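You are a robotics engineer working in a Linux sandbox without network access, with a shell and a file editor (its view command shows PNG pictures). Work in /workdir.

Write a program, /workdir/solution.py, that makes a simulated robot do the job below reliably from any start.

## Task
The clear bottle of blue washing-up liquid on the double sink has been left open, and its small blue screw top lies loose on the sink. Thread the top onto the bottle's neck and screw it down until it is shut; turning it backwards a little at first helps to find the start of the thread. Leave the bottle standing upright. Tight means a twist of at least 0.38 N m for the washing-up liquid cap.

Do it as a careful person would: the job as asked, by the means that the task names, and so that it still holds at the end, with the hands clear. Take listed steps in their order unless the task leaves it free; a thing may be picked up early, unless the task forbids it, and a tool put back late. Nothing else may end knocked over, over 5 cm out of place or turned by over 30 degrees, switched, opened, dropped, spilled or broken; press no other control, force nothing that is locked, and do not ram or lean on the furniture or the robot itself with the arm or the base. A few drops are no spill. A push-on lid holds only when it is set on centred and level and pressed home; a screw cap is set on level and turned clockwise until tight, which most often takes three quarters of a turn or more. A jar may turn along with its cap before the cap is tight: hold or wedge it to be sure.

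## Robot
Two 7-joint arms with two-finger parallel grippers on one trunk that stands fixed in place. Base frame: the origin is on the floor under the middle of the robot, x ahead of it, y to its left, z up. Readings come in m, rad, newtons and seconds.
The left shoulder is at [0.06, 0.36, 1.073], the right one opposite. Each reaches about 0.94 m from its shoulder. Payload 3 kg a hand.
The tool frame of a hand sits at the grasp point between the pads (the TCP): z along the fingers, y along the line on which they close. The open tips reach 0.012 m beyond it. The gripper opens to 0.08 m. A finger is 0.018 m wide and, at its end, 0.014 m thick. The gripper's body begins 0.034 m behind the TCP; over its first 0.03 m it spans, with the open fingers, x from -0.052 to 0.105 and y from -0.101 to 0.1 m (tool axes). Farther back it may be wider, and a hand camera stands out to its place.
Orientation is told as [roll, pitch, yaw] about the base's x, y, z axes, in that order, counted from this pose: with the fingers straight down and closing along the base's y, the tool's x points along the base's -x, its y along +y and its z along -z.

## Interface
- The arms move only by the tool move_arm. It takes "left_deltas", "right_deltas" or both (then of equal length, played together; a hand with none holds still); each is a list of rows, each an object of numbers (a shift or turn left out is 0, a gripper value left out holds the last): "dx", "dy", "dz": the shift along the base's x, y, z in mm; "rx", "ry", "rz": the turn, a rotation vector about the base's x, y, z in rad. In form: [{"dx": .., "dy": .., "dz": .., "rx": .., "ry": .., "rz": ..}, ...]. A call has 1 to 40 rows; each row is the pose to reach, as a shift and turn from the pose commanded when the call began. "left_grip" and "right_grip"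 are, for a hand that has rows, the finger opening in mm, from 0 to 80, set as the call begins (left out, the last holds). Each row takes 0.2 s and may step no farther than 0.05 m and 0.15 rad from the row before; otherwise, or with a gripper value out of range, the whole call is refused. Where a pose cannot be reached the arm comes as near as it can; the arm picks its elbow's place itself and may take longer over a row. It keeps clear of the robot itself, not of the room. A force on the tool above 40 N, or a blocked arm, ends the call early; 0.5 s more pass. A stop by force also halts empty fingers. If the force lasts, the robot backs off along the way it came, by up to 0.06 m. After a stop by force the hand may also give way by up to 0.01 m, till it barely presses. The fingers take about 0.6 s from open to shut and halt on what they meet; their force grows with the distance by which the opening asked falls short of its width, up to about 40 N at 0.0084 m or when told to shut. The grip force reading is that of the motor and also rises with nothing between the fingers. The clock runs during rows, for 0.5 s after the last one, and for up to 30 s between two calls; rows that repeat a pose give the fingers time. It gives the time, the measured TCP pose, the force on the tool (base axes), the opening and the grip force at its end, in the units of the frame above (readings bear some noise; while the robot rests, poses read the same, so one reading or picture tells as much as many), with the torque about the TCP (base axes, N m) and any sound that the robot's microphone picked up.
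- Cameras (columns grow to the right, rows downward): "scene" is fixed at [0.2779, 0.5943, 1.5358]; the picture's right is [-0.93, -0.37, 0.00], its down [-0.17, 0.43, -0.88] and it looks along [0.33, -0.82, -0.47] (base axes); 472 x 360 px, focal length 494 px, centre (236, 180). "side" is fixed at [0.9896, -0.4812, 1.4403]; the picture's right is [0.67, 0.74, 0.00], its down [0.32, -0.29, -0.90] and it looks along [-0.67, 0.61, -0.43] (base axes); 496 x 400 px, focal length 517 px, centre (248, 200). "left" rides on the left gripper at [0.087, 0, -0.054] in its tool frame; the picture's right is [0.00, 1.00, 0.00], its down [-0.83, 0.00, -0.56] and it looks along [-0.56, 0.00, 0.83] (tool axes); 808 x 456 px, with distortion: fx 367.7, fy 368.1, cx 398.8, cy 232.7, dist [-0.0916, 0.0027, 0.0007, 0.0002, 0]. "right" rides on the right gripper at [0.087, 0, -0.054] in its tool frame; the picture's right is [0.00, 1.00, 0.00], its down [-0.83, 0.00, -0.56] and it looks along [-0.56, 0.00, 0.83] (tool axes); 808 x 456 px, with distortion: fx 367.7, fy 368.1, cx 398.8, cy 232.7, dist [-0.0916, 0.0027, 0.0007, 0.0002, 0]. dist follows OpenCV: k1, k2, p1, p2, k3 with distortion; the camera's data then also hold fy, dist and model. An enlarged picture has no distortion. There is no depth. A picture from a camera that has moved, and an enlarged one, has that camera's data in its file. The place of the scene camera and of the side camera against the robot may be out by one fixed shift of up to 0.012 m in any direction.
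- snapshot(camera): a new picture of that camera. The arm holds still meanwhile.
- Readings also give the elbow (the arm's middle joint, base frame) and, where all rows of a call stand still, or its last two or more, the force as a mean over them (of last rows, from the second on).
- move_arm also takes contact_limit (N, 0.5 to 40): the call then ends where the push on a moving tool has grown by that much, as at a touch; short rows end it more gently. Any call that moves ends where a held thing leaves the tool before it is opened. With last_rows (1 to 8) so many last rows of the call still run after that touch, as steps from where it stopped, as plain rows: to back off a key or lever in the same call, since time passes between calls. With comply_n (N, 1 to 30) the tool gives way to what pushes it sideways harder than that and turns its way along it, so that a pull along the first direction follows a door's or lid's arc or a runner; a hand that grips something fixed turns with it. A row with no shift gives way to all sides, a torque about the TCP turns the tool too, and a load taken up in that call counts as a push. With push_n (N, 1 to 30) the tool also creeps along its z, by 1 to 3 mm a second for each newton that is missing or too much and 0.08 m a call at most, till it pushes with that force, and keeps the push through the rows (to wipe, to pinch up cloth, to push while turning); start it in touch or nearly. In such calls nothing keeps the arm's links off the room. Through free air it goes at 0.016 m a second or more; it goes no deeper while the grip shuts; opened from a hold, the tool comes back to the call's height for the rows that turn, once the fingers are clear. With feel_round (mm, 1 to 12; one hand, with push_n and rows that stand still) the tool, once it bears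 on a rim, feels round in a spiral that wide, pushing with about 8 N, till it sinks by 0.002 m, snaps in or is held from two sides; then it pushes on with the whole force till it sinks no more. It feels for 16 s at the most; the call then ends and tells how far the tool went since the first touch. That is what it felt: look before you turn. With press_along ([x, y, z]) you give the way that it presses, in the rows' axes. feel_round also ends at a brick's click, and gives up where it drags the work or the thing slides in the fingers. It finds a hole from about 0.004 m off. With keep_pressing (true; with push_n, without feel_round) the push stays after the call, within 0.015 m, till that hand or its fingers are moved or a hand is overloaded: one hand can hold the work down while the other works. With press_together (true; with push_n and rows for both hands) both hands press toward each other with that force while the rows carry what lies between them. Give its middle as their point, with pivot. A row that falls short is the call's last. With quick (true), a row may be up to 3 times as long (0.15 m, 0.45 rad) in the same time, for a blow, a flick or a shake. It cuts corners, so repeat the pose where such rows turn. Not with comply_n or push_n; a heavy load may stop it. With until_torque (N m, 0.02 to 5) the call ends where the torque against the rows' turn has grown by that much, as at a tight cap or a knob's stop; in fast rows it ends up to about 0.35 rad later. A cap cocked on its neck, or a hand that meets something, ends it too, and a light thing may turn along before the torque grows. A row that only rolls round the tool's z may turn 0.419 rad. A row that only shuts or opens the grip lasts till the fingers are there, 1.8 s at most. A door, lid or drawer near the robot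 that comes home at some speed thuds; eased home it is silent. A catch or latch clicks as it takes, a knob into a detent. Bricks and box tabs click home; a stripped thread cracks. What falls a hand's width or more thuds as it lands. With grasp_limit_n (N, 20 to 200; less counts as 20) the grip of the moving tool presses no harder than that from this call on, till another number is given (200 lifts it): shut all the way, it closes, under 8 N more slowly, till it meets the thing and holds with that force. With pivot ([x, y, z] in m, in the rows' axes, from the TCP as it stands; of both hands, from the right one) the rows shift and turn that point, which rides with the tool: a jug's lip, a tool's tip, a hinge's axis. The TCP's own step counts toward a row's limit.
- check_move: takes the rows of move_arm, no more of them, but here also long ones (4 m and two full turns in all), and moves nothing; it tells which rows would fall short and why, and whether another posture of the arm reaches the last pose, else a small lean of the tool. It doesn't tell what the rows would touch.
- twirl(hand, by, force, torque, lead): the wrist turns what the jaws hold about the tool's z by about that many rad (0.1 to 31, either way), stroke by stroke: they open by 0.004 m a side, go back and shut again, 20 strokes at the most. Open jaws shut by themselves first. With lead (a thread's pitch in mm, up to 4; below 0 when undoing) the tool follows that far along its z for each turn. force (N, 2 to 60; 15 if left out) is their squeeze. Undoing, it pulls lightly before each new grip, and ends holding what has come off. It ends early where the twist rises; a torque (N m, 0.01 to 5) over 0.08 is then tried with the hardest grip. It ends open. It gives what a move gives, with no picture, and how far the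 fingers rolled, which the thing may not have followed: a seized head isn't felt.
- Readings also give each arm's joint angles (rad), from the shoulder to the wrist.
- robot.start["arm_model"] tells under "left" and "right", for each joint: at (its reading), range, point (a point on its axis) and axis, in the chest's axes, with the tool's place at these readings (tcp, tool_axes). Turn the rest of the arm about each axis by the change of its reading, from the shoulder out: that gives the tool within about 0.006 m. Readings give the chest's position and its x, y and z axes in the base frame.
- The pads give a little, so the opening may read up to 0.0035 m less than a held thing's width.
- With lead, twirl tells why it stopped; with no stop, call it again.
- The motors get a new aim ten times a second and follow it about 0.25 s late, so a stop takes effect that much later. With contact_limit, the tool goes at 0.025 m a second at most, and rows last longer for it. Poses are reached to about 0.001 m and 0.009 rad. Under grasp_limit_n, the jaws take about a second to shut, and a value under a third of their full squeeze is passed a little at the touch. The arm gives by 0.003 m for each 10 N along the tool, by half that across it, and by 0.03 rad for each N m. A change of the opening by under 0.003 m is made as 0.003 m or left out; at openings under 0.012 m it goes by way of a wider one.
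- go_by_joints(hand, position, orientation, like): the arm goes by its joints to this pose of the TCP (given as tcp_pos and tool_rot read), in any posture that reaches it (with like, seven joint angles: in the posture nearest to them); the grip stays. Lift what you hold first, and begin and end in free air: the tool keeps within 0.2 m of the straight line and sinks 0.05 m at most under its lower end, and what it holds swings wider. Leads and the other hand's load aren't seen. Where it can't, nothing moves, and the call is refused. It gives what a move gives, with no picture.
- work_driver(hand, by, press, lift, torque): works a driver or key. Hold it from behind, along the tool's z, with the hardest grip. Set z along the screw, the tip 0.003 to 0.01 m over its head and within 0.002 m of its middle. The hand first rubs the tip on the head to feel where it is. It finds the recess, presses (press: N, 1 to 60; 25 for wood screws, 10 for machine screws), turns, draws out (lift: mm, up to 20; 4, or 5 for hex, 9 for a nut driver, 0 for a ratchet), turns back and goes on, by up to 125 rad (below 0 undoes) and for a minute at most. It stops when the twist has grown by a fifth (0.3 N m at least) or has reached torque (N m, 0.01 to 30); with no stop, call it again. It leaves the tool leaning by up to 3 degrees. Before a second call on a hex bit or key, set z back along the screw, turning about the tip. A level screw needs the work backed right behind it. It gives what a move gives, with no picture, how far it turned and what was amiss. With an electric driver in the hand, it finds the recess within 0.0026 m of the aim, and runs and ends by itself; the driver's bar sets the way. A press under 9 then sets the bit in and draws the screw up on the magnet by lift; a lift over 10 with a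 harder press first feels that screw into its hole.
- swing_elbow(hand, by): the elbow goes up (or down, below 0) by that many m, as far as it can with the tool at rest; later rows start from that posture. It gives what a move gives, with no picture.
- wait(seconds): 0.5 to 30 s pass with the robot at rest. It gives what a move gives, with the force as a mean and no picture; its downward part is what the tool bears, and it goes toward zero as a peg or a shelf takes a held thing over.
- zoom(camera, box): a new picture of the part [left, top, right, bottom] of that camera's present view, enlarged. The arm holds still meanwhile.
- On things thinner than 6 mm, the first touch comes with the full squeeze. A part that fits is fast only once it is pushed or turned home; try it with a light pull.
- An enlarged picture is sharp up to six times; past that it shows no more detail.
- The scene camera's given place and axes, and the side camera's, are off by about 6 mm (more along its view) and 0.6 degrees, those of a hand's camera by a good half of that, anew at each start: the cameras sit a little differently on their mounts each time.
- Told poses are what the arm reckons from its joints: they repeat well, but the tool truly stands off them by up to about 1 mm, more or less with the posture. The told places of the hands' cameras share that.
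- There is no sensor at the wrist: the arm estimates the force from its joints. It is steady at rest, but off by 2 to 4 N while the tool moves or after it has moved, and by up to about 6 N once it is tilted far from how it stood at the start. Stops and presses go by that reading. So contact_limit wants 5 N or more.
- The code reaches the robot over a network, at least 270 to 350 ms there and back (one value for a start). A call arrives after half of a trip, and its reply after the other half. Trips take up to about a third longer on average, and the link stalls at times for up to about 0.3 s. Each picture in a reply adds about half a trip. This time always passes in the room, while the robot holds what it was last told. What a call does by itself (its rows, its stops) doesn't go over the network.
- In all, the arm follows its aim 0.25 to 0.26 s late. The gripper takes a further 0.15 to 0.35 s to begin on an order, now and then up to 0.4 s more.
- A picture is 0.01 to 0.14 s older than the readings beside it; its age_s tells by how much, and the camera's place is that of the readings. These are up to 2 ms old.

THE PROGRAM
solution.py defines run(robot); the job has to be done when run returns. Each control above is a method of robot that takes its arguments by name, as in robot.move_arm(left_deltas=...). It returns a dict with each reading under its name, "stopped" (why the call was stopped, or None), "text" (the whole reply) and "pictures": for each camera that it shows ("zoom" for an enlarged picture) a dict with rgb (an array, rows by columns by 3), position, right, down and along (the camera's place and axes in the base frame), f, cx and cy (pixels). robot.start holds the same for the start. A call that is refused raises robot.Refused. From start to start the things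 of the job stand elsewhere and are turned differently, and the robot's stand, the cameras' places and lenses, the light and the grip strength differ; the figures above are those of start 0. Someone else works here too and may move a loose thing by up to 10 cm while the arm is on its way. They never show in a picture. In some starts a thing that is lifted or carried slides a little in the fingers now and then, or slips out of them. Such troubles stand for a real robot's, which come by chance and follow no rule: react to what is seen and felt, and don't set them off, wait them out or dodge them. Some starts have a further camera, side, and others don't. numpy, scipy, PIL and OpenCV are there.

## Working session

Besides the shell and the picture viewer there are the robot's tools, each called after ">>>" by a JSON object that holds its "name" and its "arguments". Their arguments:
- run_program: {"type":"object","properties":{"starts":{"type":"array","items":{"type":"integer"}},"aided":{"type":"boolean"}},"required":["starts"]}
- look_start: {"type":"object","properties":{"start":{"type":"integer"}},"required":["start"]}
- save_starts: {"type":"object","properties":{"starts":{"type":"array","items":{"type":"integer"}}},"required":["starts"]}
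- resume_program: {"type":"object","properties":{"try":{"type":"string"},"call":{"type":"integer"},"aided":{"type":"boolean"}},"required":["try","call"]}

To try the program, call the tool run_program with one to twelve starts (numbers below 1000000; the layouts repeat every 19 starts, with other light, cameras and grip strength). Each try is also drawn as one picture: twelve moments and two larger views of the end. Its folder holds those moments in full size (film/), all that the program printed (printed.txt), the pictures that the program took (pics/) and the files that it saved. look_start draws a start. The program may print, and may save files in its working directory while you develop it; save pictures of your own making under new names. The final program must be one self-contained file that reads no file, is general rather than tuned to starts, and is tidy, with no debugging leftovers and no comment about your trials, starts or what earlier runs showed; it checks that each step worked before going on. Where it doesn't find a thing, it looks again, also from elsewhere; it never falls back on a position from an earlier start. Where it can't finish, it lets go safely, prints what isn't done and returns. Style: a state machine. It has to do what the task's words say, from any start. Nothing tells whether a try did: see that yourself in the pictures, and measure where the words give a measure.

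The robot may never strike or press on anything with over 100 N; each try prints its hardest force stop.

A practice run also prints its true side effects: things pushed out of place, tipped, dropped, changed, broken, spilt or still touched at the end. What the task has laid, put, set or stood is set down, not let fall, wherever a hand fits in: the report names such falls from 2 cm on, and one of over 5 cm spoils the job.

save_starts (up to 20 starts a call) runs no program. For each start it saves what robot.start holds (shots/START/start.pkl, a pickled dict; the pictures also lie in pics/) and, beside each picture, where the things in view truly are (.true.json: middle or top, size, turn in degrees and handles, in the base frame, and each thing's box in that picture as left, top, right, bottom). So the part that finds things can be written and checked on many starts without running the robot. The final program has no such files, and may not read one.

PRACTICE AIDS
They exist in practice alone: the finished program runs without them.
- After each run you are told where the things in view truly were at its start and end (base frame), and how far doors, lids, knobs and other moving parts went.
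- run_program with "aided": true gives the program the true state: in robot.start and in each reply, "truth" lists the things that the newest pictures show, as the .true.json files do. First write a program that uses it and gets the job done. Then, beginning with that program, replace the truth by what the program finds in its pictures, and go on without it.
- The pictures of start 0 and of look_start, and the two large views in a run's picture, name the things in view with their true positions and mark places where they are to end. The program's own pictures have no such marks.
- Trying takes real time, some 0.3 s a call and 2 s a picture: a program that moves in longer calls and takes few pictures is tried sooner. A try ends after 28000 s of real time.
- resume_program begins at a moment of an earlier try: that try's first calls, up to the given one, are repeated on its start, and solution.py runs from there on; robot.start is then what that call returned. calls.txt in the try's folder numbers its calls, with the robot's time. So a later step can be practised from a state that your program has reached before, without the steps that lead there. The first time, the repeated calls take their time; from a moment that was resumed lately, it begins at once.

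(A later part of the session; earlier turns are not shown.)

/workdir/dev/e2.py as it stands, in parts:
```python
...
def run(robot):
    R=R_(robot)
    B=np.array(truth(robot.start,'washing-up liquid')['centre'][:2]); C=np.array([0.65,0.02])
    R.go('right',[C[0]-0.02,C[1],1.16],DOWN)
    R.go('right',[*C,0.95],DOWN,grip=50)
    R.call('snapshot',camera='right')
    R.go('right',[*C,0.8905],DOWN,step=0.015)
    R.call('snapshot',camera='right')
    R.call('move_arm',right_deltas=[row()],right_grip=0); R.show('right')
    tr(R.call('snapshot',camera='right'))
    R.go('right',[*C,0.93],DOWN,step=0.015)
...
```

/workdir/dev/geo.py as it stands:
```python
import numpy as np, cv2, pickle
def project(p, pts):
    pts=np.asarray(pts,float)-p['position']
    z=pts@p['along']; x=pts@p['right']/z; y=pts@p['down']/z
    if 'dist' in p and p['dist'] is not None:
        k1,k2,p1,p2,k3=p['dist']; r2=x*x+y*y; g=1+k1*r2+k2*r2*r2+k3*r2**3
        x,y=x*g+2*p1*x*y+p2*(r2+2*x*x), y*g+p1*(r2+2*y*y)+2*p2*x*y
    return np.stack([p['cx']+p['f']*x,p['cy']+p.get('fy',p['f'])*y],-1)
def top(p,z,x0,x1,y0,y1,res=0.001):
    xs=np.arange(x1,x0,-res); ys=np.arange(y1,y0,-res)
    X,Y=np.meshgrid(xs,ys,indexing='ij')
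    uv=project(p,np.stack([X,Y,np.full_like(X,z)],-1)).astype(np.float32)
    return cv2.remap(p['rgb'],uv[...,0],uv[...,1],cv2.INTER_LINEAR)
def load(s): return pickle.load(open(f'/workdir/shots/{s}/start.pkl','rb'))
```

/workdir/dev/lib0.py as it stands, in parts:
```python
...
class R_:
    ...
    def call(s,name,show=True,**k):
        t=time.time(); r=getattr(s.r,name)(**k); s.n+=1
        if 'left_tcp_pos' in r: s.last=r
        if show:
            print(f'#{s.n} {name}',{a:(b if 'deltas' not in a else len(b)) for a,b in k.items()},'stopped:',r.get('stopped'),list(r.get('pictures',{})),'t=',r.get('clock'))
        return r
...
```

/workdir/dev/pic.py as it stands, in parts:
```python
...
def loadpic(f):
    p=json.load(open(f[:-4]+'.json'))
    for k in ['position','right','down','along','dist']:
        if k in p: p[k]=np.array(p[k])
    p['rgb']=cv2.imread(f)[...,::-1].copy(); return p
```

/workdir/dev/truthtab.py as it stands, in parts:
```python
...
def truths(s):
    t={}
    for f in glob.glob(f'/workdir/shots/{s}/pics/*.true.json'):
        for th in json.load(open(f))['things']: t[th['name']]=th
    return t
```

View /tmp/top.png

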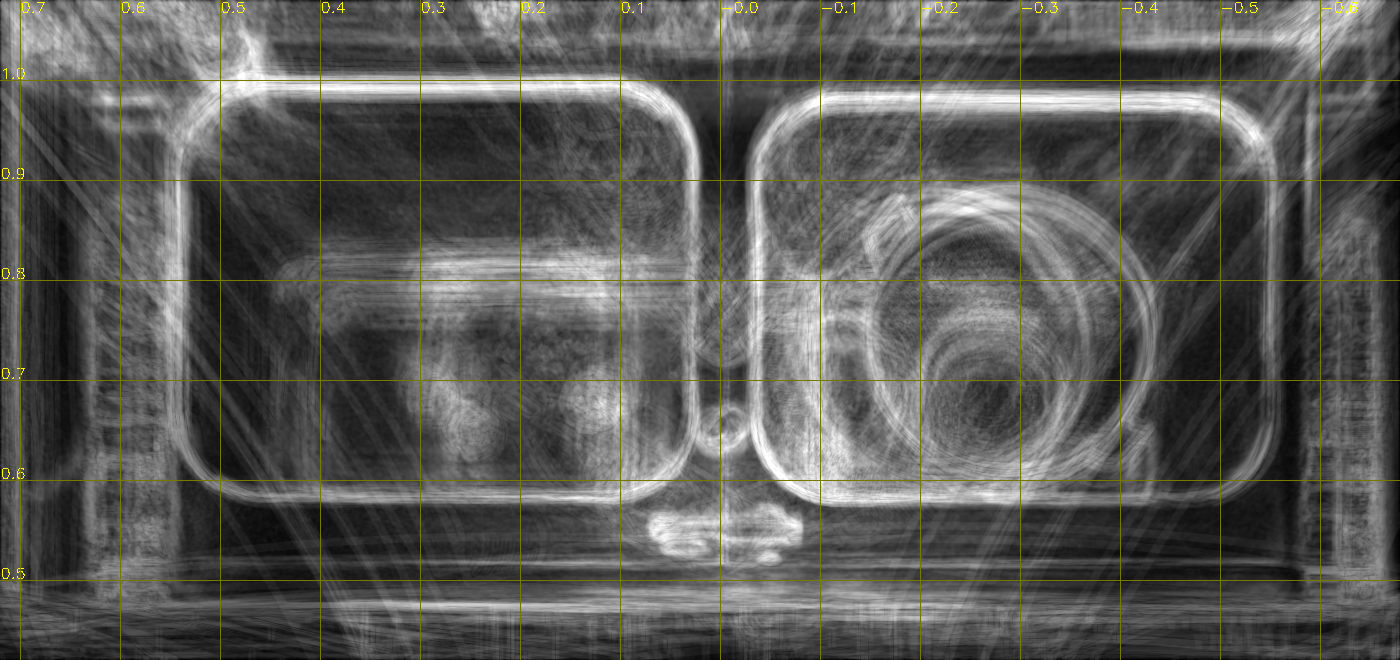

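```bash
mkdir -p /workdir/src; cd /workdir/src; cat > a_head.py <<'EOF'
"""Screw the blue top onto the bottle of washing-up liquid.

One hand holds the bottle from the side and carries it just above the sink top
to where the other hand can work from above.  That hand picks the cap, sets it
on the neck, finds the thread and turns it tight.  The bottle is then stood
back where it was.  Everything is found with the two hand cameras.
"""
import cv2
import numpy as np
from scipy.optimize import least_squares
from scipy.spatial.transform import Rotation

# The sink (m).  Its own frame starts where the middle lines of the front rim
# and of the divider between the basins meet.
SINK_Z = 0.875
BASINS = ((0.035, 0.445, 0.031, 0.545), (0.032, 0.430, -0.547, -0.031))
BASIN_CORNER = 0.08
DIVIDER_LENGTH = 0.42
RIM_HALF_LENGTH = 0.36

# The bottle and its cap (m); heights count from the bottle's foot.
BOTTLE_R = 0.032
BOTTLE_H = 0.225
COLLAR_R, COLLAR_TOP, COLLAR_H = 0.0155, 0.2055, 0.003
BAND_R, BAND_Z = 0.028, 0.171
LIQUID_R, LIQUID_Z = 0.024, 0.022
CAP_R, CAP_H = 0.015, 0.020

UP = np.array([0.0, 0.0, 1.0])
FINGERS_DOWN = np.diag([-1.0, 1.0, -1.0])
SIDE = {"left": 1.0, "right": -1.0}
OTHER = {"left": "right", "right": "left"}


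# ----------------------------------------------------------------- geometry

def turn(vector):
    return Rotation.from_rotvec(vector).as_matrix()


def unit(vector):
    return vector / np.linalg.norm(vector, axis=-1, keepdims=True)


def heading(angle):
    return np.stack([np.cos(angle), np.sin(angle)], axis=-1)


def at_height(xy, z):
    xy = np.asarray(xy, float)[..., :2]
    return np.concatenate([xy, np.broadcast_to(z, xy.shape[:-1])[..., None]], axis=-1)


def gap(a, b):
    """Distance between two places as seen from above."""
    return np.linalg.norm(np.asarray(a)[..., :2] - np.asarray(b)[..., :2], axis=-1)


def gap_to_line(points, a, b):
    """Distance of points from the stretch a-b as seen from above."""
    points, a, b = (np.asarray(p)[..., :2] for p in (points, a, b))
    share = np.clip((points - a) @ (b - a) / max((b - a) @ (b - a), 1e-12), 0, 1)
    return gap(points, a + share[..., None] * (b - a))


def from_above(yaw):
    """Tool axes with the fingers pointing down."""
    return turn(yaw * UP) @ FINGERS_DOWN


def from_side(angle):
    """Tool axes with the fingers level along a heading and the camera on top."""
    along = at_height(heading(angle), 0.0)
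    return np.column_stack([UP, np.cross(along, UP), along])


EOF
cat > b_vision.py <<'EOF'
# ------------------------------------------------------------------- vision

CELL = 0.002
GRID_X = np.arange(0.30, 1.15, CELL)
GRID_Y = np.arange(-0.75, 0.75, CELL)
GRID = np.stack(np.meshgrid(GRID_X, GRID_Y, indexing="ij"), axis=-1)


class View:
    """One picture with its camera model and a map of how blue each pixel is."""

    def __init__(self, picture, offset):
        self.told_position = np.array(picture["position"], float)
        self.told_axes = np.array([picture[k] for k in ("right", "down", "along")], float)
        self.offset = np.array(offset)
        self.position = self.told_position + self.told_axes.T @ offset[:3]
        self.axes = turn(offset[3:]).T @ self.told_axes
        self.focal = np.array([picture["f"], picture.get("fy", picture["f"])])
        self.middle = np.array([picture["cx"], picture["cy"]]) - 0.5
        self.dist = picture.get("dist", np.zeros(5))
        rgb = cv2.GaussianBlur(np.asarray(picture["rgb"], np.float32), (0, 0), 0.8)
        self.grey = np.log(rgb.mean(axis=2) + 10)
        sparse = rgb[::4, ::4] + 5
        rgb /= np.clip(np.median(sparse / sparse[..., 1:2], axis=(0, 1)), 0.75, 1.3)
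        self.blue = np.maximum((rgb[..., 2] - rgb[..., :2].max(axis=2)) / (rgb[..., 2] + 12), 0)

    def project(self, points):
        """Pixels of points in the base frame; far outside for what is out of sight."""
        local = (points - self.position) @ self.axes.T
        depth = np.maximum(local[..., 2], 1e-6)
        x, y = local[..., 0] / depth, local[..., 1] / depth
        r2 = np.minimum(x * x + y * y, 3.0)
        k1, k2, p1, p2, k3 = self.dist
        gain = 1 + r2 * (k1 + r2 * (k2 + r2 * k3))
        bent = np.stack([x * gain + 2 * p1 * x * y + p2 * (r2 + 2 * x * x),
                         y * gain + 2 * p2 * x * y + p1 * (r2 + 2 * y * y)], axis=-1)
        return np.where((r2 < 3.0)[..., None], self.middle + self.focal * bent, -1e3)

    def sample(self, image, pixels, outside=0.0):
        pixels = pixels.astype(np.float32)
        return cv2.remap(image, pixels[..., 0], pixels[..., 1], cv2.INTER_LINEAR,
                         borderValue=outside)

    def plan(self, image, z, outside=0.0):
        """The picture laid flat on the level plane at height z."""
        return self.sample(image, self.project(at_height(GRID, z)), outside)


def mean_round(plan, inner, outer):
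    """Mean of a plan over an annulus about each cell."""
    reach = int(outer / CELL) + 2
    radius = CELL * np.hypot(*np.mgrid[-reach:reach + 1, -reach:reach + 1])
    kernel = np.clip(np.minimum(radius - inner, outer - radius) / CELL + 0.5, 0, 1)
    return cv2.filter2D(plan, -1, kernel / kernel.sum())


def hoop_score(view, radius, z):
    """How much each cell looks like the middle of a thin blue level hoop."""
    plan = view.plan(view.blue, z)
    on = mean_round(plan, radius - 0.002, radius + 0.002)
    inside = mean_round(plan, radius - 0.011, radius - 0.006)
    outside = mean_round(plan, radius + 0.005, radius + 0.009)
    return on - 0.5 * (inside + outside)


def spread(score, reach):
    size = 2 * int(reach / CELL) + 1
    return cv2.dilate(score, cv2.getStructuringElement(cv2.MORPH_ELLIPSE, (size, size)))


def basin_outline():
    """Points along both basins' edges with their normals, in the sink's frame."""
    points, normals = [], []
    for x0, x1, y0, y1 in BASINS:
        x0, x1, y0, y1 = np.array([x0, x1, y0, y1]) + BASIN_CORNER * np.array([1, -1, 1, -1])
        corners = np.array([(x1, y1), (x0, y1), (x0, y0), (x1, y0)])
        for k, corner in enumerate(corners):
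            arc = heading(np.linspace(k, k + 1, 30) * np.pi / 2)
            side = np.linspace(corner, corners[(k + 1) % 4], 80)
            normals += [arc, np.tile(arc[-1], (len(side), 1))]
            points += [corner + BASIN_CORNER * arc, side + BASIN_CORNER * arc[-1]]
    return np.concatenate(points), np.concatenate(normals)


def find_sink(views):
    """Origin and yaw of the sink's frame from the basins' edges, or None."""
    edges = np.zeros(GRID.shape, np.float32)
    for view in views:
        plan = cv2.GaussianBlur(view.plan(view.grey, SINK_Z, np.nan), (0, 0), 0.8)
        slope = np.nan_to_num(np.gradient(plan))
        slope = slope[0] + 1j * slope[1]
        doubled = slope ** 2 / (np.abs(slope) * (np.abs(slope) + 0.03) + 1e-9)
        edges += np.stack([doubled.real, doubled.imag], axis=-1)
    edges = cv2.GaussianBlur(edges, (0, 0), 1.5) / len(views)
    pad = 100
    edges = cv2.copyMakeBorder(edges, pad, pad, pad, pad, cv2.BORDER_CONSTANT)
    points, normals = basin_outline()
    best = (0.0, None)
    for yaw in np.linspace(-0.2, 0.2, 41):
        spin = turn(yaw * UP)[:2, :2]
        cells = np.round(points @ spin.T / CELL).astype(int)
        low = cells.min(axis=0)
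        angle = 2 * (np.arctan2(normals[:, 1], normals[:, 0]) + yaw)
        template = np.zeros((*(cells.max(axis=0) - low + 1), 2), np.float32)
        template[tuple((cells - low).T)] = heading(angle) / len(points)
        match = cv2.matchTemplate(edges, template, cv2.TM_CCORR)
        cell = np.array(np.unravel_index(match.argmax(), match.shape))
        if match.max() > best[0]:
            best = (match.max(), (GRID[0, 0] + CELL * (cell - pad - low), yaw))
    find_sink.score = best[0]  # DEV
    return best[1] if best[0] > 0.1 else None


class Outline:
    """The outline of a blue cylinder in a view, fitted to the edges found there."""

    def __init__(self, view, radius, height, with_foot=True):
        self.view, self.radius, self.height, self.with_foot = view, radius, height, with_foot

    def rim_points(self, top, axes):
        """Points on the outline and a step along it, both in the cylinder's frame."""
        eye = (self.view.position - top) @ axes
        toward = np.arctan2(eye[1], eye[0])
        half = np.arccos(min(self.radius / np.hypot(eye[0], eye[1]), 1.0))
        arcs = [(np.linspace(half, 2 * np.pi - half, 40), 0.0)]
        if self.with_foot:
            arcs.append((np.linspace(-half, half, 34), -self.height))
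        points, steps = [], []
        for angles, z in arcs:
            points.append(at_height(self.radius * heading(toward + angles), z))
            steps.append(at_height(heading(toward + angles + np.pi / 2), 0.0))
        depths = np.arange(0.002, self.height - 0.003, 0.002)
        for sign in (1, -1):
            edge = self.radius * heading(toward + sign * half)
            points.append(at_height(np.tile(edge, (len(depths), 1)), -depths))
            steps.append(np.tile(sign * UP, (len(depths), 1)))
        return np.concatenate(points), 1e-4 * np.concatenate(steps)

    def edges(self, pixels, normals, reach):
        """How far along each normal the blue ends, and where it clearly does."""
        step = reach / 12
        offsets = step * np.arange(-16, 17)
        lines = self.view.sample(self.view.blue,
                                 pixels[:, None] + offsets[:, None] * normals[:, None], np.nan)
        fall = np.nan_to_num(lines[:, :-8] - lines[:, 8:])
        weight = np.maximum(fall - 0.7 * fall.max(axis=1, keepdims=True), 0)
        weight *= np.abs(np.arange(25) - fall.argmax(axis=1)[:, None]) <= 6
        found = weight @ offsets[4:-4] / (weight.sum(axis=1) + 1e-9)
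        return found, fall.max(axis=1) > 0.14

    def fit(self, pose_of, start, spreads, reaches=(0.005, 0.003, 0.002)):
        """Fit the values that pose_of turns into (top's middle, axes).

        Returns them with the share of the outline that lies on an edge.
        """
        start = np.array(start, float)
        values, share = start, 0.0

        def pixels_of(guess, points):
            top, axes = pose_of(guess)
            return self.view.project(top + points @ axes.T)

        for reach in reaches:
            top, axes = pose_of(values)
            scale = self.view.focal[0] / np.linalg.norm(top - self.view.position)
            points, steps = self.rim_points(top, axes)
            pixels = pixels_of(values, points)
            along = pixels_of(values, points + steps) - pixels + 1e-9
            normals = unit(np.column_stack([-along[:, 1], along[:, 0]]))
            found, clear = self.edges(pixels, normals, max(reach * scale, 4.0))
            if clear.sum() < 12:
                return values, 0.0
            target = (pixels + found[:, None] * normals)[clear]
            noise = max(0.0002 * scale, 0.35)

            def misfit(guess):
                miss = ((pixels_of(guess, points[clear]) - target) * normals[clear]).sum(axis=1)
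                return np.concatenate([miss / noise, (guess - start) / spreads])

            result = least_squares(misfit, values, loss="soft_l1", x_scale=spreads)
            values = result.x
            share = (np.abs(result.fun[:clear.sum()]) < 2.5).sum() / len(points)
        return values, share

    def fit_upright(self, top):
        return self.fit(lambda p: (p, np.eye(3)), top, np.full(3, 0.01))


def find_bottle(view):
    """(Middle of the collar's top, whether it is exact) for the standing bottle, or None."""
    collar_z = SINK_Z + COLLAR_TOP
    collar = hoop_score(view, COLLAR_R - 0.002, collar_z - COLLAR_H / 2)
    band = hoop_score(view, BAND_R, SINK_Z + BAND_Z)
    liquid = mean_round(view.plan(view.blue, SINK_Z + LIQUID_Z), -1.0, LIQUID_R)
    support = spread(band, 0.008) + 0.3 * spread(np.minimum(liquid, 0.5), 0.008)
    score = collar + support
    cell = np.unravel_index(score.argmax(), score.shape)
    find_bottle.info = (collar[cell], spread(band, 0.008)[cell], liquid[cell])  # DEV
    if collar[cell] > 0.1 and support[cell] > 0.1:
        top, share = Outline(view, COLLAR_R, COLLAR_H).fit_upright(at_height(GRID[cell], collar_z))
        find_bottle.info += (share,)  # DEV
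        if share > 0.5 and abs(top[2] - collar_z) < 0.03:
            return top, True
    score = band + 0.3 * spread(np.minimum(liquid, 0.5), 0.008)
    cell = np.unravel_index(score.argmax(), score.shape)
    find_bottle.info += (band[cell], liquid[cell])  # DEV
    if band[cell] > 0.1 and liquid[cell] > 0.25:
        return at_height(GRID[cell], collar_z), False
    return None


def behind_bottle(view, points, bottle):
    """Whether the bottle stands in the line of sight to each point."""
    heights = SINK_Z + np.linspace(-0.02, COLLAR_TOP, 16)
    share = (heights - points[:, None, 2]) / (view.position[2] - points[:, None, 2])
    sight = points[:, None] + share[..., None] * (view.position - points[:, None])
    return ((gap(sight, bottle) < BOTTLE_R + 0.004) & (share < 1)).any(axis=1)


def find_cap(view, bottle, z=SINK_Z + CAP_H):
    """Middle of the top of the cap that stands with its top at height z, or None."""
    disc = mean_round(view.plan(view.blue, z), -1.0, CAP_R - 0.003)
    places, score = at_height(GRID[disc > 0.3], z), disc[disc > 0.3]
    if bottle is not None:
        free = ~behind_bottle(view, places, bottle)
        places, score = places[free], score[free]
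    if not len(places):
        return None
    # Steel mirrors the cap on the side toward the camera, so only the far side counts.
    away = np.arctan2(*(places - view.position)[:, 1::-1].T)
    around = heading(away[:, None] + np.linspace(-1.7, 1.7, 13)) * (CAP_R + 0.005)
    around = view.project(places[:, None] + at_height(around, 0.0))
    score = score - view.sample(view.blue, around, 0.5).mean(axis=1)
    outline = Outline(view, CAP_R, CAP_H, with_foot=False)
    for _ in range(3):
        best = score.argmax()
        if score[best] < 0.2:
            break
        top, share = outline.fit_upright(places[best])
        find_cap.info = (score[best], share, top[2] - z)  # DEV
        if share > 0.55 and abs(top[2] - z) < 0.008 + 0.09 * (view.position[2] - z):
            return top
        score = np.where(gap(places, places[best]) < 0.02, 0.0, score)
    return None


class Tracker:
    """Kalman filter for the collar's and the cap's places and the cameras' mounting errors."""

    SLOTS = {"left": slice(0, 6), "right": slice(6, 12),
             "bottle": slice(12, 15), "cap": slice(15, 18)}

    def __init__(self):
        mount = [0.003] * 3 + [0.006] * 3
        self.state = np.zeros(18)
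        self.cov = np.diag(np.array(mount * 2 + [1.0] * 6) ** 2)
        self.known = set()

    def __getitem__(self, name):
        return self.state[self.SLOTS[name]].copy()

    def doubt(self, thing):
        slot = self.SLOTS[thing]
        return np.sqrt(np.trace(self.cov[slot, slot][:2, :2]))

    def expect(self, thing, place, spread_xy, spread_z=0.001):
        """Drop what was known of a thing's place and begin anew from this one."""
        slot = self.SLOTS[thing]
        self.cov[slot, :] = self.cov[:, slot] = 0.0
        self.cov[slot, slot] = np.diag(np.array([spread_xy, spread_xy, spread_z]) ** 2)
        self.state[slot] = place
        self.known.add(thing)

    def update(self, thing, hand, view, point, z, exact=True):
        """Take in a sighting of a thing that belongs at height z; True if it is a new place."""
        ray = point - view.position
        distance = np.linalg.norm(ray)
        along = np.outer(ray, ray) / distance ** 2
        across = 0.0007 + 0.002 * distance if exact else 0.008
        depth = 0.002 + 0.04 * distance
        noise = across ** 2 * (np.eye(3) - along) + depth ** 2 * along
        lever = np.cross(view.told_axes @ ray, np.eye(3))
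        mount = -view.told_axes.T @ np.hstack([np.eye(3), lever])
        model = np.zeros((3, 18))
        model[:, self.SLOTS[hand]] = mount
        model[:, self.SLOTS[thing]] = np.eye(3)
        seen = point + mount @ view.offset

        def surprise():
            return seen - model @ self.state, model @ self.cov @ model.T + noise

        miss, cov = surprise()
        moved = thing not in self.known or miss @ np.linalg.solve(cov, miss) > 25
        self.nis = miss @ np.linalg.solve(cov, miss)  # DEV
        if moved:
            self.expect(thing, at_height(point, z), 0.1)
            miss, cov = surprise()
        gain = self.cov @ model.T @ np.linalg.inv(cov)
        self.state += gain @ miss
        self.cov -= gain @ cov @ gain.T
        return moved


EOF
cat > ../dev/t_start.py <<'EOF'
import sys,time
sys.path.insert(0,'/workdir/dev')
exec(open('/workdir/src/a_head.py').read()+open('/workdir/src/b_vision.py').read())
from geo import load; from truthtab import truths
np.set_printoptions(precision=2,suppress=True,linewidth=200)
Y0={0:.02,1:-.03,2:.07,3:-.03,4:.07,5:-.03,6:-.03,9:.07,11:.07}
for s in map(int,sys.argv[1:]) if len(sys.argv)>1 else range(40):
    d=load(s); B=np.array(truths(s)['washing-up liquid']['centre'][:2]); C=np.array([0.65,Y0.get(s%19,.02)])
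    t=time.time(); V={h:View(d['pictures'][h],np.zeros(6)) for h in SIDE}
    sk=find_sink(list(V.values())); t1=time.time()
    o=f'{s:2d} sink {find_sink.score:.2f} {np.round((sk[0]-(0.55,C[1]-0.003))*1e3)} {sk[1]:.2f}'
    for h,v in V.items():
        b=find_bottle(v); o+=f' | {h[0]} '+('none' if b is None else f'{np.round((b[0]-[*B,SINK_Z+COLLAR_TOP])*1e3)}{int(b[1])}')+str(np.array(find_bottle.info))
        find_cap.info=()
        c=find_cap(v,B); o+=' c '+('none' if c is None else f'{np.round((c-[*C,0.895])*1e3)}')+str(np.array(find_cap.info[:2]))
    print(o.replace('. ',' ').replace('.]',']').replace('  ',' ').replace('0.','.'))
print(t1-t,time.time()-t1)
EOF
python3 ../dev/t_start.py
```

```text
 0 sink .41 [ 48 -51] .00 | l [ 14 -24 -20]1[.29 .15 .46 .95] c [ 73 -78 -34][.52 1 ] | r [ 14 15 -22]1[.3 .09 .25 1 ] c [ 42 -58  9][.58 1 ]
 1 sink .43 [8 3] .00 | l [ 13 -10 -23]1[.3 .05 .19 .92] c [ 12 -3 -19][.51 1 ] | r [ 21 17 -17]1[.34 .1 .26 .95] c [ 1 -4 12][.58 1 ]
 2 sink .37 [-4 -3] .00 | l none[.12 .1 .49 .36 .1 .5 ] c [ 0 -5 -0][.56 1 ] | r none[0  .09 .5 .09 .5 ] c [-6 -3 -1][.57 1 ]
 3 sink .37 [8 3] -.01 | l [ 14 -17 -12]1[.28 .09 .41 .8 ] c [ 3 -7 -11][.57 1 ] | r [ 9 -2 0]0[.09 .12 .39 .12 .4 ] c [ 8 -1 1][.59 1 ]
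 4 sink .41 [-6 -1] -.01 | l [ 9 -16 -19]1[.27 .12 .32 .92] c [-11 -4 11][.59 1 ] | r [ 11 17 -22]1[.3 .08 .19 .86] c [-7 -7 12][.6 1 ]
 5 sink .38 [2 3] .00 | l [ 20 -17 -20]1[.26 .08 .49 .84] c [ 9 -9 -20][.56 1 ] | r [ 16 14 -22]1[.28 .11 .38 .81] c [-0 -7 2][.58 .98]
 6 sink .39 [54 -1] .01 | l none[0  .1 .5 .1 .51] c [50 -4 7][.56 1 ] | r [ 20  9 -14]1[.17 .1 .46 .62] c [44 -2 13][.59 1 ]
 7 sink .35 [0 3] -.01 | l none[.01 .01 .42 .01 .43] c [-3 -3 -2][.54 1 ] | r [0 4 5]1[.4 .13 .4 .96] c [2 8 1][.58 1 ]
 8 sink .37 [ 0 -1] .00 | l [ 23 -17 -18]1[.37 .09 .51 1 ] c [ 7 -5 -11][.58 1 ] | r none[.13 .08 .44 .45 .08 .44] c [-5 -8 14][.61 1 ]
 9 sink .43 [-2 1] .00 | l [ 19 -6 -13]1[.24 .1 .49 .85] c [-8 4 12][.54 1 ] | r [ 16 14 -19]1[.29 .11 .35 1 ] c [-2 -1 3][.59 1 ]
10 sink .39 [ 2 -7] .01 | l [ 3 -1 4]1[.32 .1 .38 .85] c [ 11 -19 -20][.53 1 ] | r none[.09 .09 .09 .06 .29] c [-3 -4 -1][.6 1 ]
11 sink .38 [-4 -1] .01 | l none[.04 .11 .06 .04 .56] c [-18 14 31][.6 1 ] | r [ 1 5 -9]1[.36 .08 .47 1 ] c [-16 -18 25][.63 .96]
12 sink .41 [0 1] .00 | l none[0  .09 .48 .09 .5 ] c [ 1 -5 -9][.55 1 ] | r [ 23 10 -13]1[.22 .09 .45 .7 ] c [-2 -3 9][.61 1 ]
13 sink .39 [-2 -1] .00 | l [ 11 -21 -19]1[.28 .11 .41 .97] c [-15  3 21][.58 1 ] | r [ 6 15 -19]1[.3 .11 .15 .92] c [-7 -7 20][.59 1 ]
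14 sink .41 [0 1] .00 | l [ 6 -2 -6]1[.41 .13 .44 1 ] c [ 7 -4 -14][.57 1 ] | r [ 7  3 -14]1[.38 .1 .37 1 ] c [-4 -8 3][.6 .96]
15 sink .40 [-2 3] .00 | l [-7 -3 0]1[.17 .1 .49 .53] c [-8 -2 3][.55 1 ] | r [-10  0 10]1[.35 .12 .44 .95] c [-10 -1 17][.58 1 ]
16 sink .35 [-4 5] .00 | l [ 5  0 -11]1[.22 .11 .49 .7 ] c [-6 4 2][.59 1 ] | r none[.06 .08 .5 .08 .48] c [-9 -9 12][.62 1 ]
17 sink .40 [-6 -3] .00 | l [ 15 -16 -17]1[.26 .1 .42 .85] c [ 4 -11 -21][.55 1 ] | r none[.13 .09 .46 .5 .09 .45] c [-2 -1 -6][.56 1 ]
18 sink .38 [-8 -1] .00 | l none[0  .07 .49 .07 .48] c [-1 -4 -5][.55 1 ] | r none[.1 .09 .47 .31 .09 .46] c [-12 -6  6][.57 1 ]
19 sink .33 [ 50 -49] .00 | l [ 5 -9 -10]1[.31 .12 .25 .91] c [ 62 -63 -18][.55 1 ] | r [ 13 18 -27]1[.35 .09 .22 .99] c [ 49 -55 -2][.6 1 ]
20 sink .42 [-8 3] -.01 | l [ 9 -10 -22]1[.31 .1 .26 .92] c [-11  2  3][.56 1 ] | r [ 14 10 -13]1[.3 .09 .25 .86] c [-8 -5 15][.59 1 ]
21 sink .41 [ 2 -3] .00 | l [ 17 -13 -13]1[.33 .1 .51 .97] c [ 5 -2 -4][.56 1 ] | r [ 0 -6 3]1[.35 .12 .46 .96] c [ -1 -10  9][.58 1 ]
22 sink .46 [ 4 -1] .01 | l [ 18 -8 -13]1[.2 .09 .48 .8 ] c [ 3 -0 1][.57 1 ] | r [ 17 11 -17]1[.27 .12 .44 .99] c [ 2 2 -0][.59 1 ]
23 sink .34 [2 1] .00 | l none[.09 .09 .09 .08 .38] c [ 12 -6 -12][.55 1 ] | r [ 8 13 -17]1[.37 .11 .2 .93] c [-3 -3 2][.61 1 ]
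24 sink .45 [-6 1] .00 | l [ 7 -7 -8]1[.37 .11 .46 1 ] c [ 4 -10 -18][.54 1 ] | r [ 4 4 -6]1[.23 .1 .47 .68] c [-15 -10 18][.58 1 ]
25 sink .35 [44 1] .00 | l none[0  0  .41 0  .42] c [45 5 -0][.55 1 ] | r [-1 -1 -7]1[.34 .09 .4 .95] c [ 38 -13 12][.6 1 ]
26 sink .35 [-2 -3] .00 | l [ 19 -12 -13]1[.32 .08 .49 .97] c [-1 11 15][.58 .98] | r [ 2 3 -9]1[.39 .11 .34 1 ] c [-14 -32 39][.62 .93]
27 sink .38 [2 1] .00 | l none[.05 .09 .54 .09 .54] c [-10  5 17][.54 1 ] | r [10 11 -2]1[.36 .14 .45 .99] c [-11 -29 42][.57 .93]
28 sink .43 [-4 1] .00 | l [-3 3 5]1[.43 .14 .38 1 ] c [-4 4 10][.56 1 ] | r [ 5 13 -6]1[.43 .14 .4 .96] c [-17 -18 33][.62 1 ]
29 sink .42 [-6 7] -.01 | l [ 5 -8 -17]1[.34 .07 .18 .82] c [ 11 -11 -25][.55 1 ] | r [ 4 16 -17]1[.34 .1 .19 .92] c [-8 2 1][.58 1 ]
30 sink .41 [-4 -3] .00 | l [-5 -3 2]1[.33 .11 .54 1 ] c [-2 -5 -1][.54 1 ] | r [-2 -1 -1]1[.33 .08 .49 1 ] c [-13 -17 23][.6 1 ]
31 sink .36 [ 6 -3] .00 | l [14 -7 0]0[.09 .11 .55 .11 .55] c [ 3 -2 5][.57 1 ] | r [ 2 -2 3]1[.34 .13 .49 1 ] c [ -6 -14 19][.61 1 ]
32 sink .39 [0 1] .00 | l [ 16 -17 -27]1[.26 .11 .36 .92] c [-10  7 15][.58 1 ] | r [ 8  9 -20]1[.3 .1 .12 .88] c [-2 -8 12][.57 1 ]
33 sink .41 [-2 -1] .01 | l [ 5 -3 -7]1[.33 .1 .41 1 ] c [-6 7 12][.58 1 ] | r [ 16 19 -23]1[.36 .12 .29 .97] c [ -8 -17 23][.63 1 ]
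34 sink .41 [ 0 -3] .00 | l [ 17 -24 -16]1[.28 .09 .43 .92] c [ 3 -11 -11][.55 1 ] | r [ 10  6 -14]1[.26 .1 .44 .99] c [ 1  2 -11][.59 1 ]
35 sink .39 [0 1] .00 | l [ 4 -8 -5]1[.38 .1 .4 .99] c [-4 6 14][.58 .96] | r [ 4  9 -10]1[.38 .09 .39 .96] c [-13 -17 27][.64 .96]
36 sink .41 [ 2 -3] .01 | l none[0  .07 .49 .07 .51] c [-6 2 17][.58 1 ] | r [ 15 14 -21]1[.33 .12 .37 1 ] c [-4 -5 6][.61 1 ]
37 sink .39 [ 4 -5] .01 | l [11 -6 -8]1[.36 .11 .34 1 ] c [ 13 -16 -25][.54 1 ] | r [ 14  6 -17]1[.36 .09 .35 1 ] c [ 4 -6 -2][.59 1 ]
38 sink .37 [ 46 -57] .01 | l [ 1 -8 -2]1[.38 .12 .37 .86] c none[] | r [ 2 9 -8]1[.44 .14 .36 .99] c [ 29 -62 17][.63 1 ]
39 sink .38 [ 0 -5] .01 | l [ 14 -15 -13]1[.27 .11 .33 .86] c [-1 -4 3][.56 1 ] | r [ 7 12 -10]1[.35 .14 .29 .86] c [-5 -2 2][.6 1 ]
1.1038928031921387 0.4416208267211914
```

```bash
cd /workdir/src; cat > ../dev/t_dim.py <<'EOF'
import sys,time,glob
sys.path.insert(0,'/workdir/dev')
exec(open('/workdir/src/a_head.py').read()+open('/workdir/src/b_vision.py').read())
from geo import load; from truthtab import truths; from pic import loadpic
np.set_printoptions(precision=4,suppress=True,linewidth=200)
rs=np.arange(0.024,0.033,0.001); zs=np.arange(0.164,0.178,0.001); acc=0;n=0
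th=np.linspace(0,2*np.pi,60)
for s in range(0,40):
    d=load(s)
    for h in SIDE:
        v=View(d['pictures'][h],np.zeros(6)); b=find_bottle(v)
        if b and b[1]:
            ray=b[0]-v.position; P=v.position+ray*(SINK_Z+COLLAR_TOP-v.position[2])/ray[2]
            M=np.array([[v.sample(v.blue,v.project(at_height(P[:2]+r*heading(th),SINK_Z+z))[None]).mean() for r in rs] for z in zs]); acc=acc+M;n+=1
print(rs); 
for z,r in zip(zs,acc/n): print(round(z,3),np.round(r,2))
# collar size from enlarged pictures with three yaws: triangulate, then fit radius and thickness
V=[View(loadpic(f),np.zeros(6)) for f in sorted(glob.glob('/workdir/runs/006_start15/pics/*zoom.png'))]
for r,hh in [(0.0155,0.003),(0.015,0.003),(0.0155,0.002),(0.0155,0.004),(0.015,0.002),(0.016,0.003)]:
    print(r,hh,[ (lambda a:(a[0].round(4).tolist(),round(a[1],2)))(Outline(v,r,hh).fit_upright(np.array([0.611,0.019,1.081]))) for v in V])
for v in V:
    o=Outline(v,CAP_R,CAP_H); 
    Rm=np.array([-0.56*v.told_axes[2]-0.83*v.told_axes[1],v.told_axes[0],0.83*v.told_axes[2]-0.56*v.told_axes[1]]).T
    tcp=v.position-Rm@[0.087,0,-0.054]
    print(tcp,o.fit(lambda p:(tcp+Rm@p[:3],Rm@turn([0,p[3],0])@FINGERS_DOWN),[0,0,-0.005,0],np.array([0.01,0.01,0.01,0.2])))
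EOF
python3 ../dev/t_dim.py
```

```text
[0.024 0.025 0.026 0.027 0.028 0.029 0.03  0.031 0.032]
0.164 [0.18 0.17 0.15 0.14 0.12 0.11 0.1  0.09 0.09]
0.165 [0.2  0.18 0.16 0.14 0.12 0.11 0.1  0.09 0.08]
0.166 [0.21 0.2  0.18 0.15 0.13 0.11 0.1  0.09 0.08]
0.167 [0.22 0.21 0.19 0.16 0.13 0.11 0.1  0.09 0.08]
0.168 [0.23 0.23 0.21 0.18 0.15 0.12 0.1  0.09 0.08]
0.169 [0.22 0.23 0.23 0.2  0.16 0.13 0.1  0.09 0.08]
0.17 [0.21 0.23 0.23 0.22 0.18 0.14 0.11 0.09 0.08]
0.171 [0.19 0.22 0.23 0.23 0.2  0.16 0.12 0.09 0.08]
0.172 [0.17 0.2  0.22 0.23 0.21 0.18 0.13 0.1  0.08]
0.173 [0.16 0.18 0.21 0.22 0.21 0.19 0.15 0.12 0.09]
0.174 [0.15 0.16 0.18 0.2  0.2  0.19 0.16 0.14 0.11]
0.175 [0.14 0.15 0.16 0.18 0.19 0.19 0.17 0.15 0.13]
0.176 [0.13 0.13 0.14 0.16 0.17 0.18 0.17 0.16 0.14]
0.177 [0.12 0.12 0.13 0.14 0.15 0.17 0.17 0.16 0.15]
0.0155 0.003 [([0.6115, 0.0226, 1.0776], np.float64(0.93)), ([0.6105, 0.0225, 1.0781], np.float64(0.95)), ([0.6062, 0.0248, 1.0766], np.float64(0.92)), ([0.6113, 0.0173, 1.0767], np.float64(0.97))]
0.015 0.003 [([0.6088, 0.0225, 1.0811], np.float64(0.92)), ([0.6077, 0.0225, 1.082], np.float64(0.95)), ([0.6061, 0.022, 1.08], np.float64(0.93)), ([0.6102, 0.0199, 1.0801], np.float64(0.97))]
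0.0155 0.002 [([0.6102, 0.0226, 1.0789], np.float64(0.96)), ([0.6095, 0.0225, 1.0791], np.float64(0.95)), ([0.6062, 0.0235, 1.0778], np.float64(0.95)), ([0.6108, 0.0186, 1.0779], np.float64(1.0))]
0.0155 0.004 [([0.613, 0.0226, 1.0762], np.float64(0.88)), ([0.6116, 0.0226, 1.0769], np.float64(0.93)), ([0.6063, 0.0263, 1.0751], np.float64(0.84)), ([0.6118, 0.0161, 1.0754], np.float64(0.95))]
0.015 0.002 [([0.6075, 0.0225, 1.0824], np.float64(0.96)), ([0.6068, 0.0224, 1.083], np.float64(0.95)), ([0.6061, 0.0207, 1.0813], np.float64(0.95)), ([0.6097, 0.0211, 1.0813], np.float64(1.0))]
0.016 0.003 [([0.6143, 0.0227, 1.0742], np.float64(0.93)), ([0.6133, 0.0226, 1.0741], np.float64(0.96)), ([0.6064, 0.0276, 1.0731], np.float64(0.93)), ([0.6123, 0.0148, 1.0733], np.float64(0.97))]
[0.6105 0.0201 1.1332] (array([ 0.0004,  0.0015, -0.0054,  0.024 ]), np.float64(0.8777777777777778))
[0.6104 0.0213 1.1491] (array([ 0.0005,  0.0016, -0.0056,  0.0285]), np.float64(0.8888888888888888))
[0.6088 0.0212 1.1329] (array([ 0.0004,  0.0017, -0.0054,  0.0194]), np.float64(0.9333333333333333))
[0.6099 0.0189 1.1329] (array([ 0.0004,  0.0014, -0.0055,  0.019 ]), np.float64(0.8222222222222222))
```

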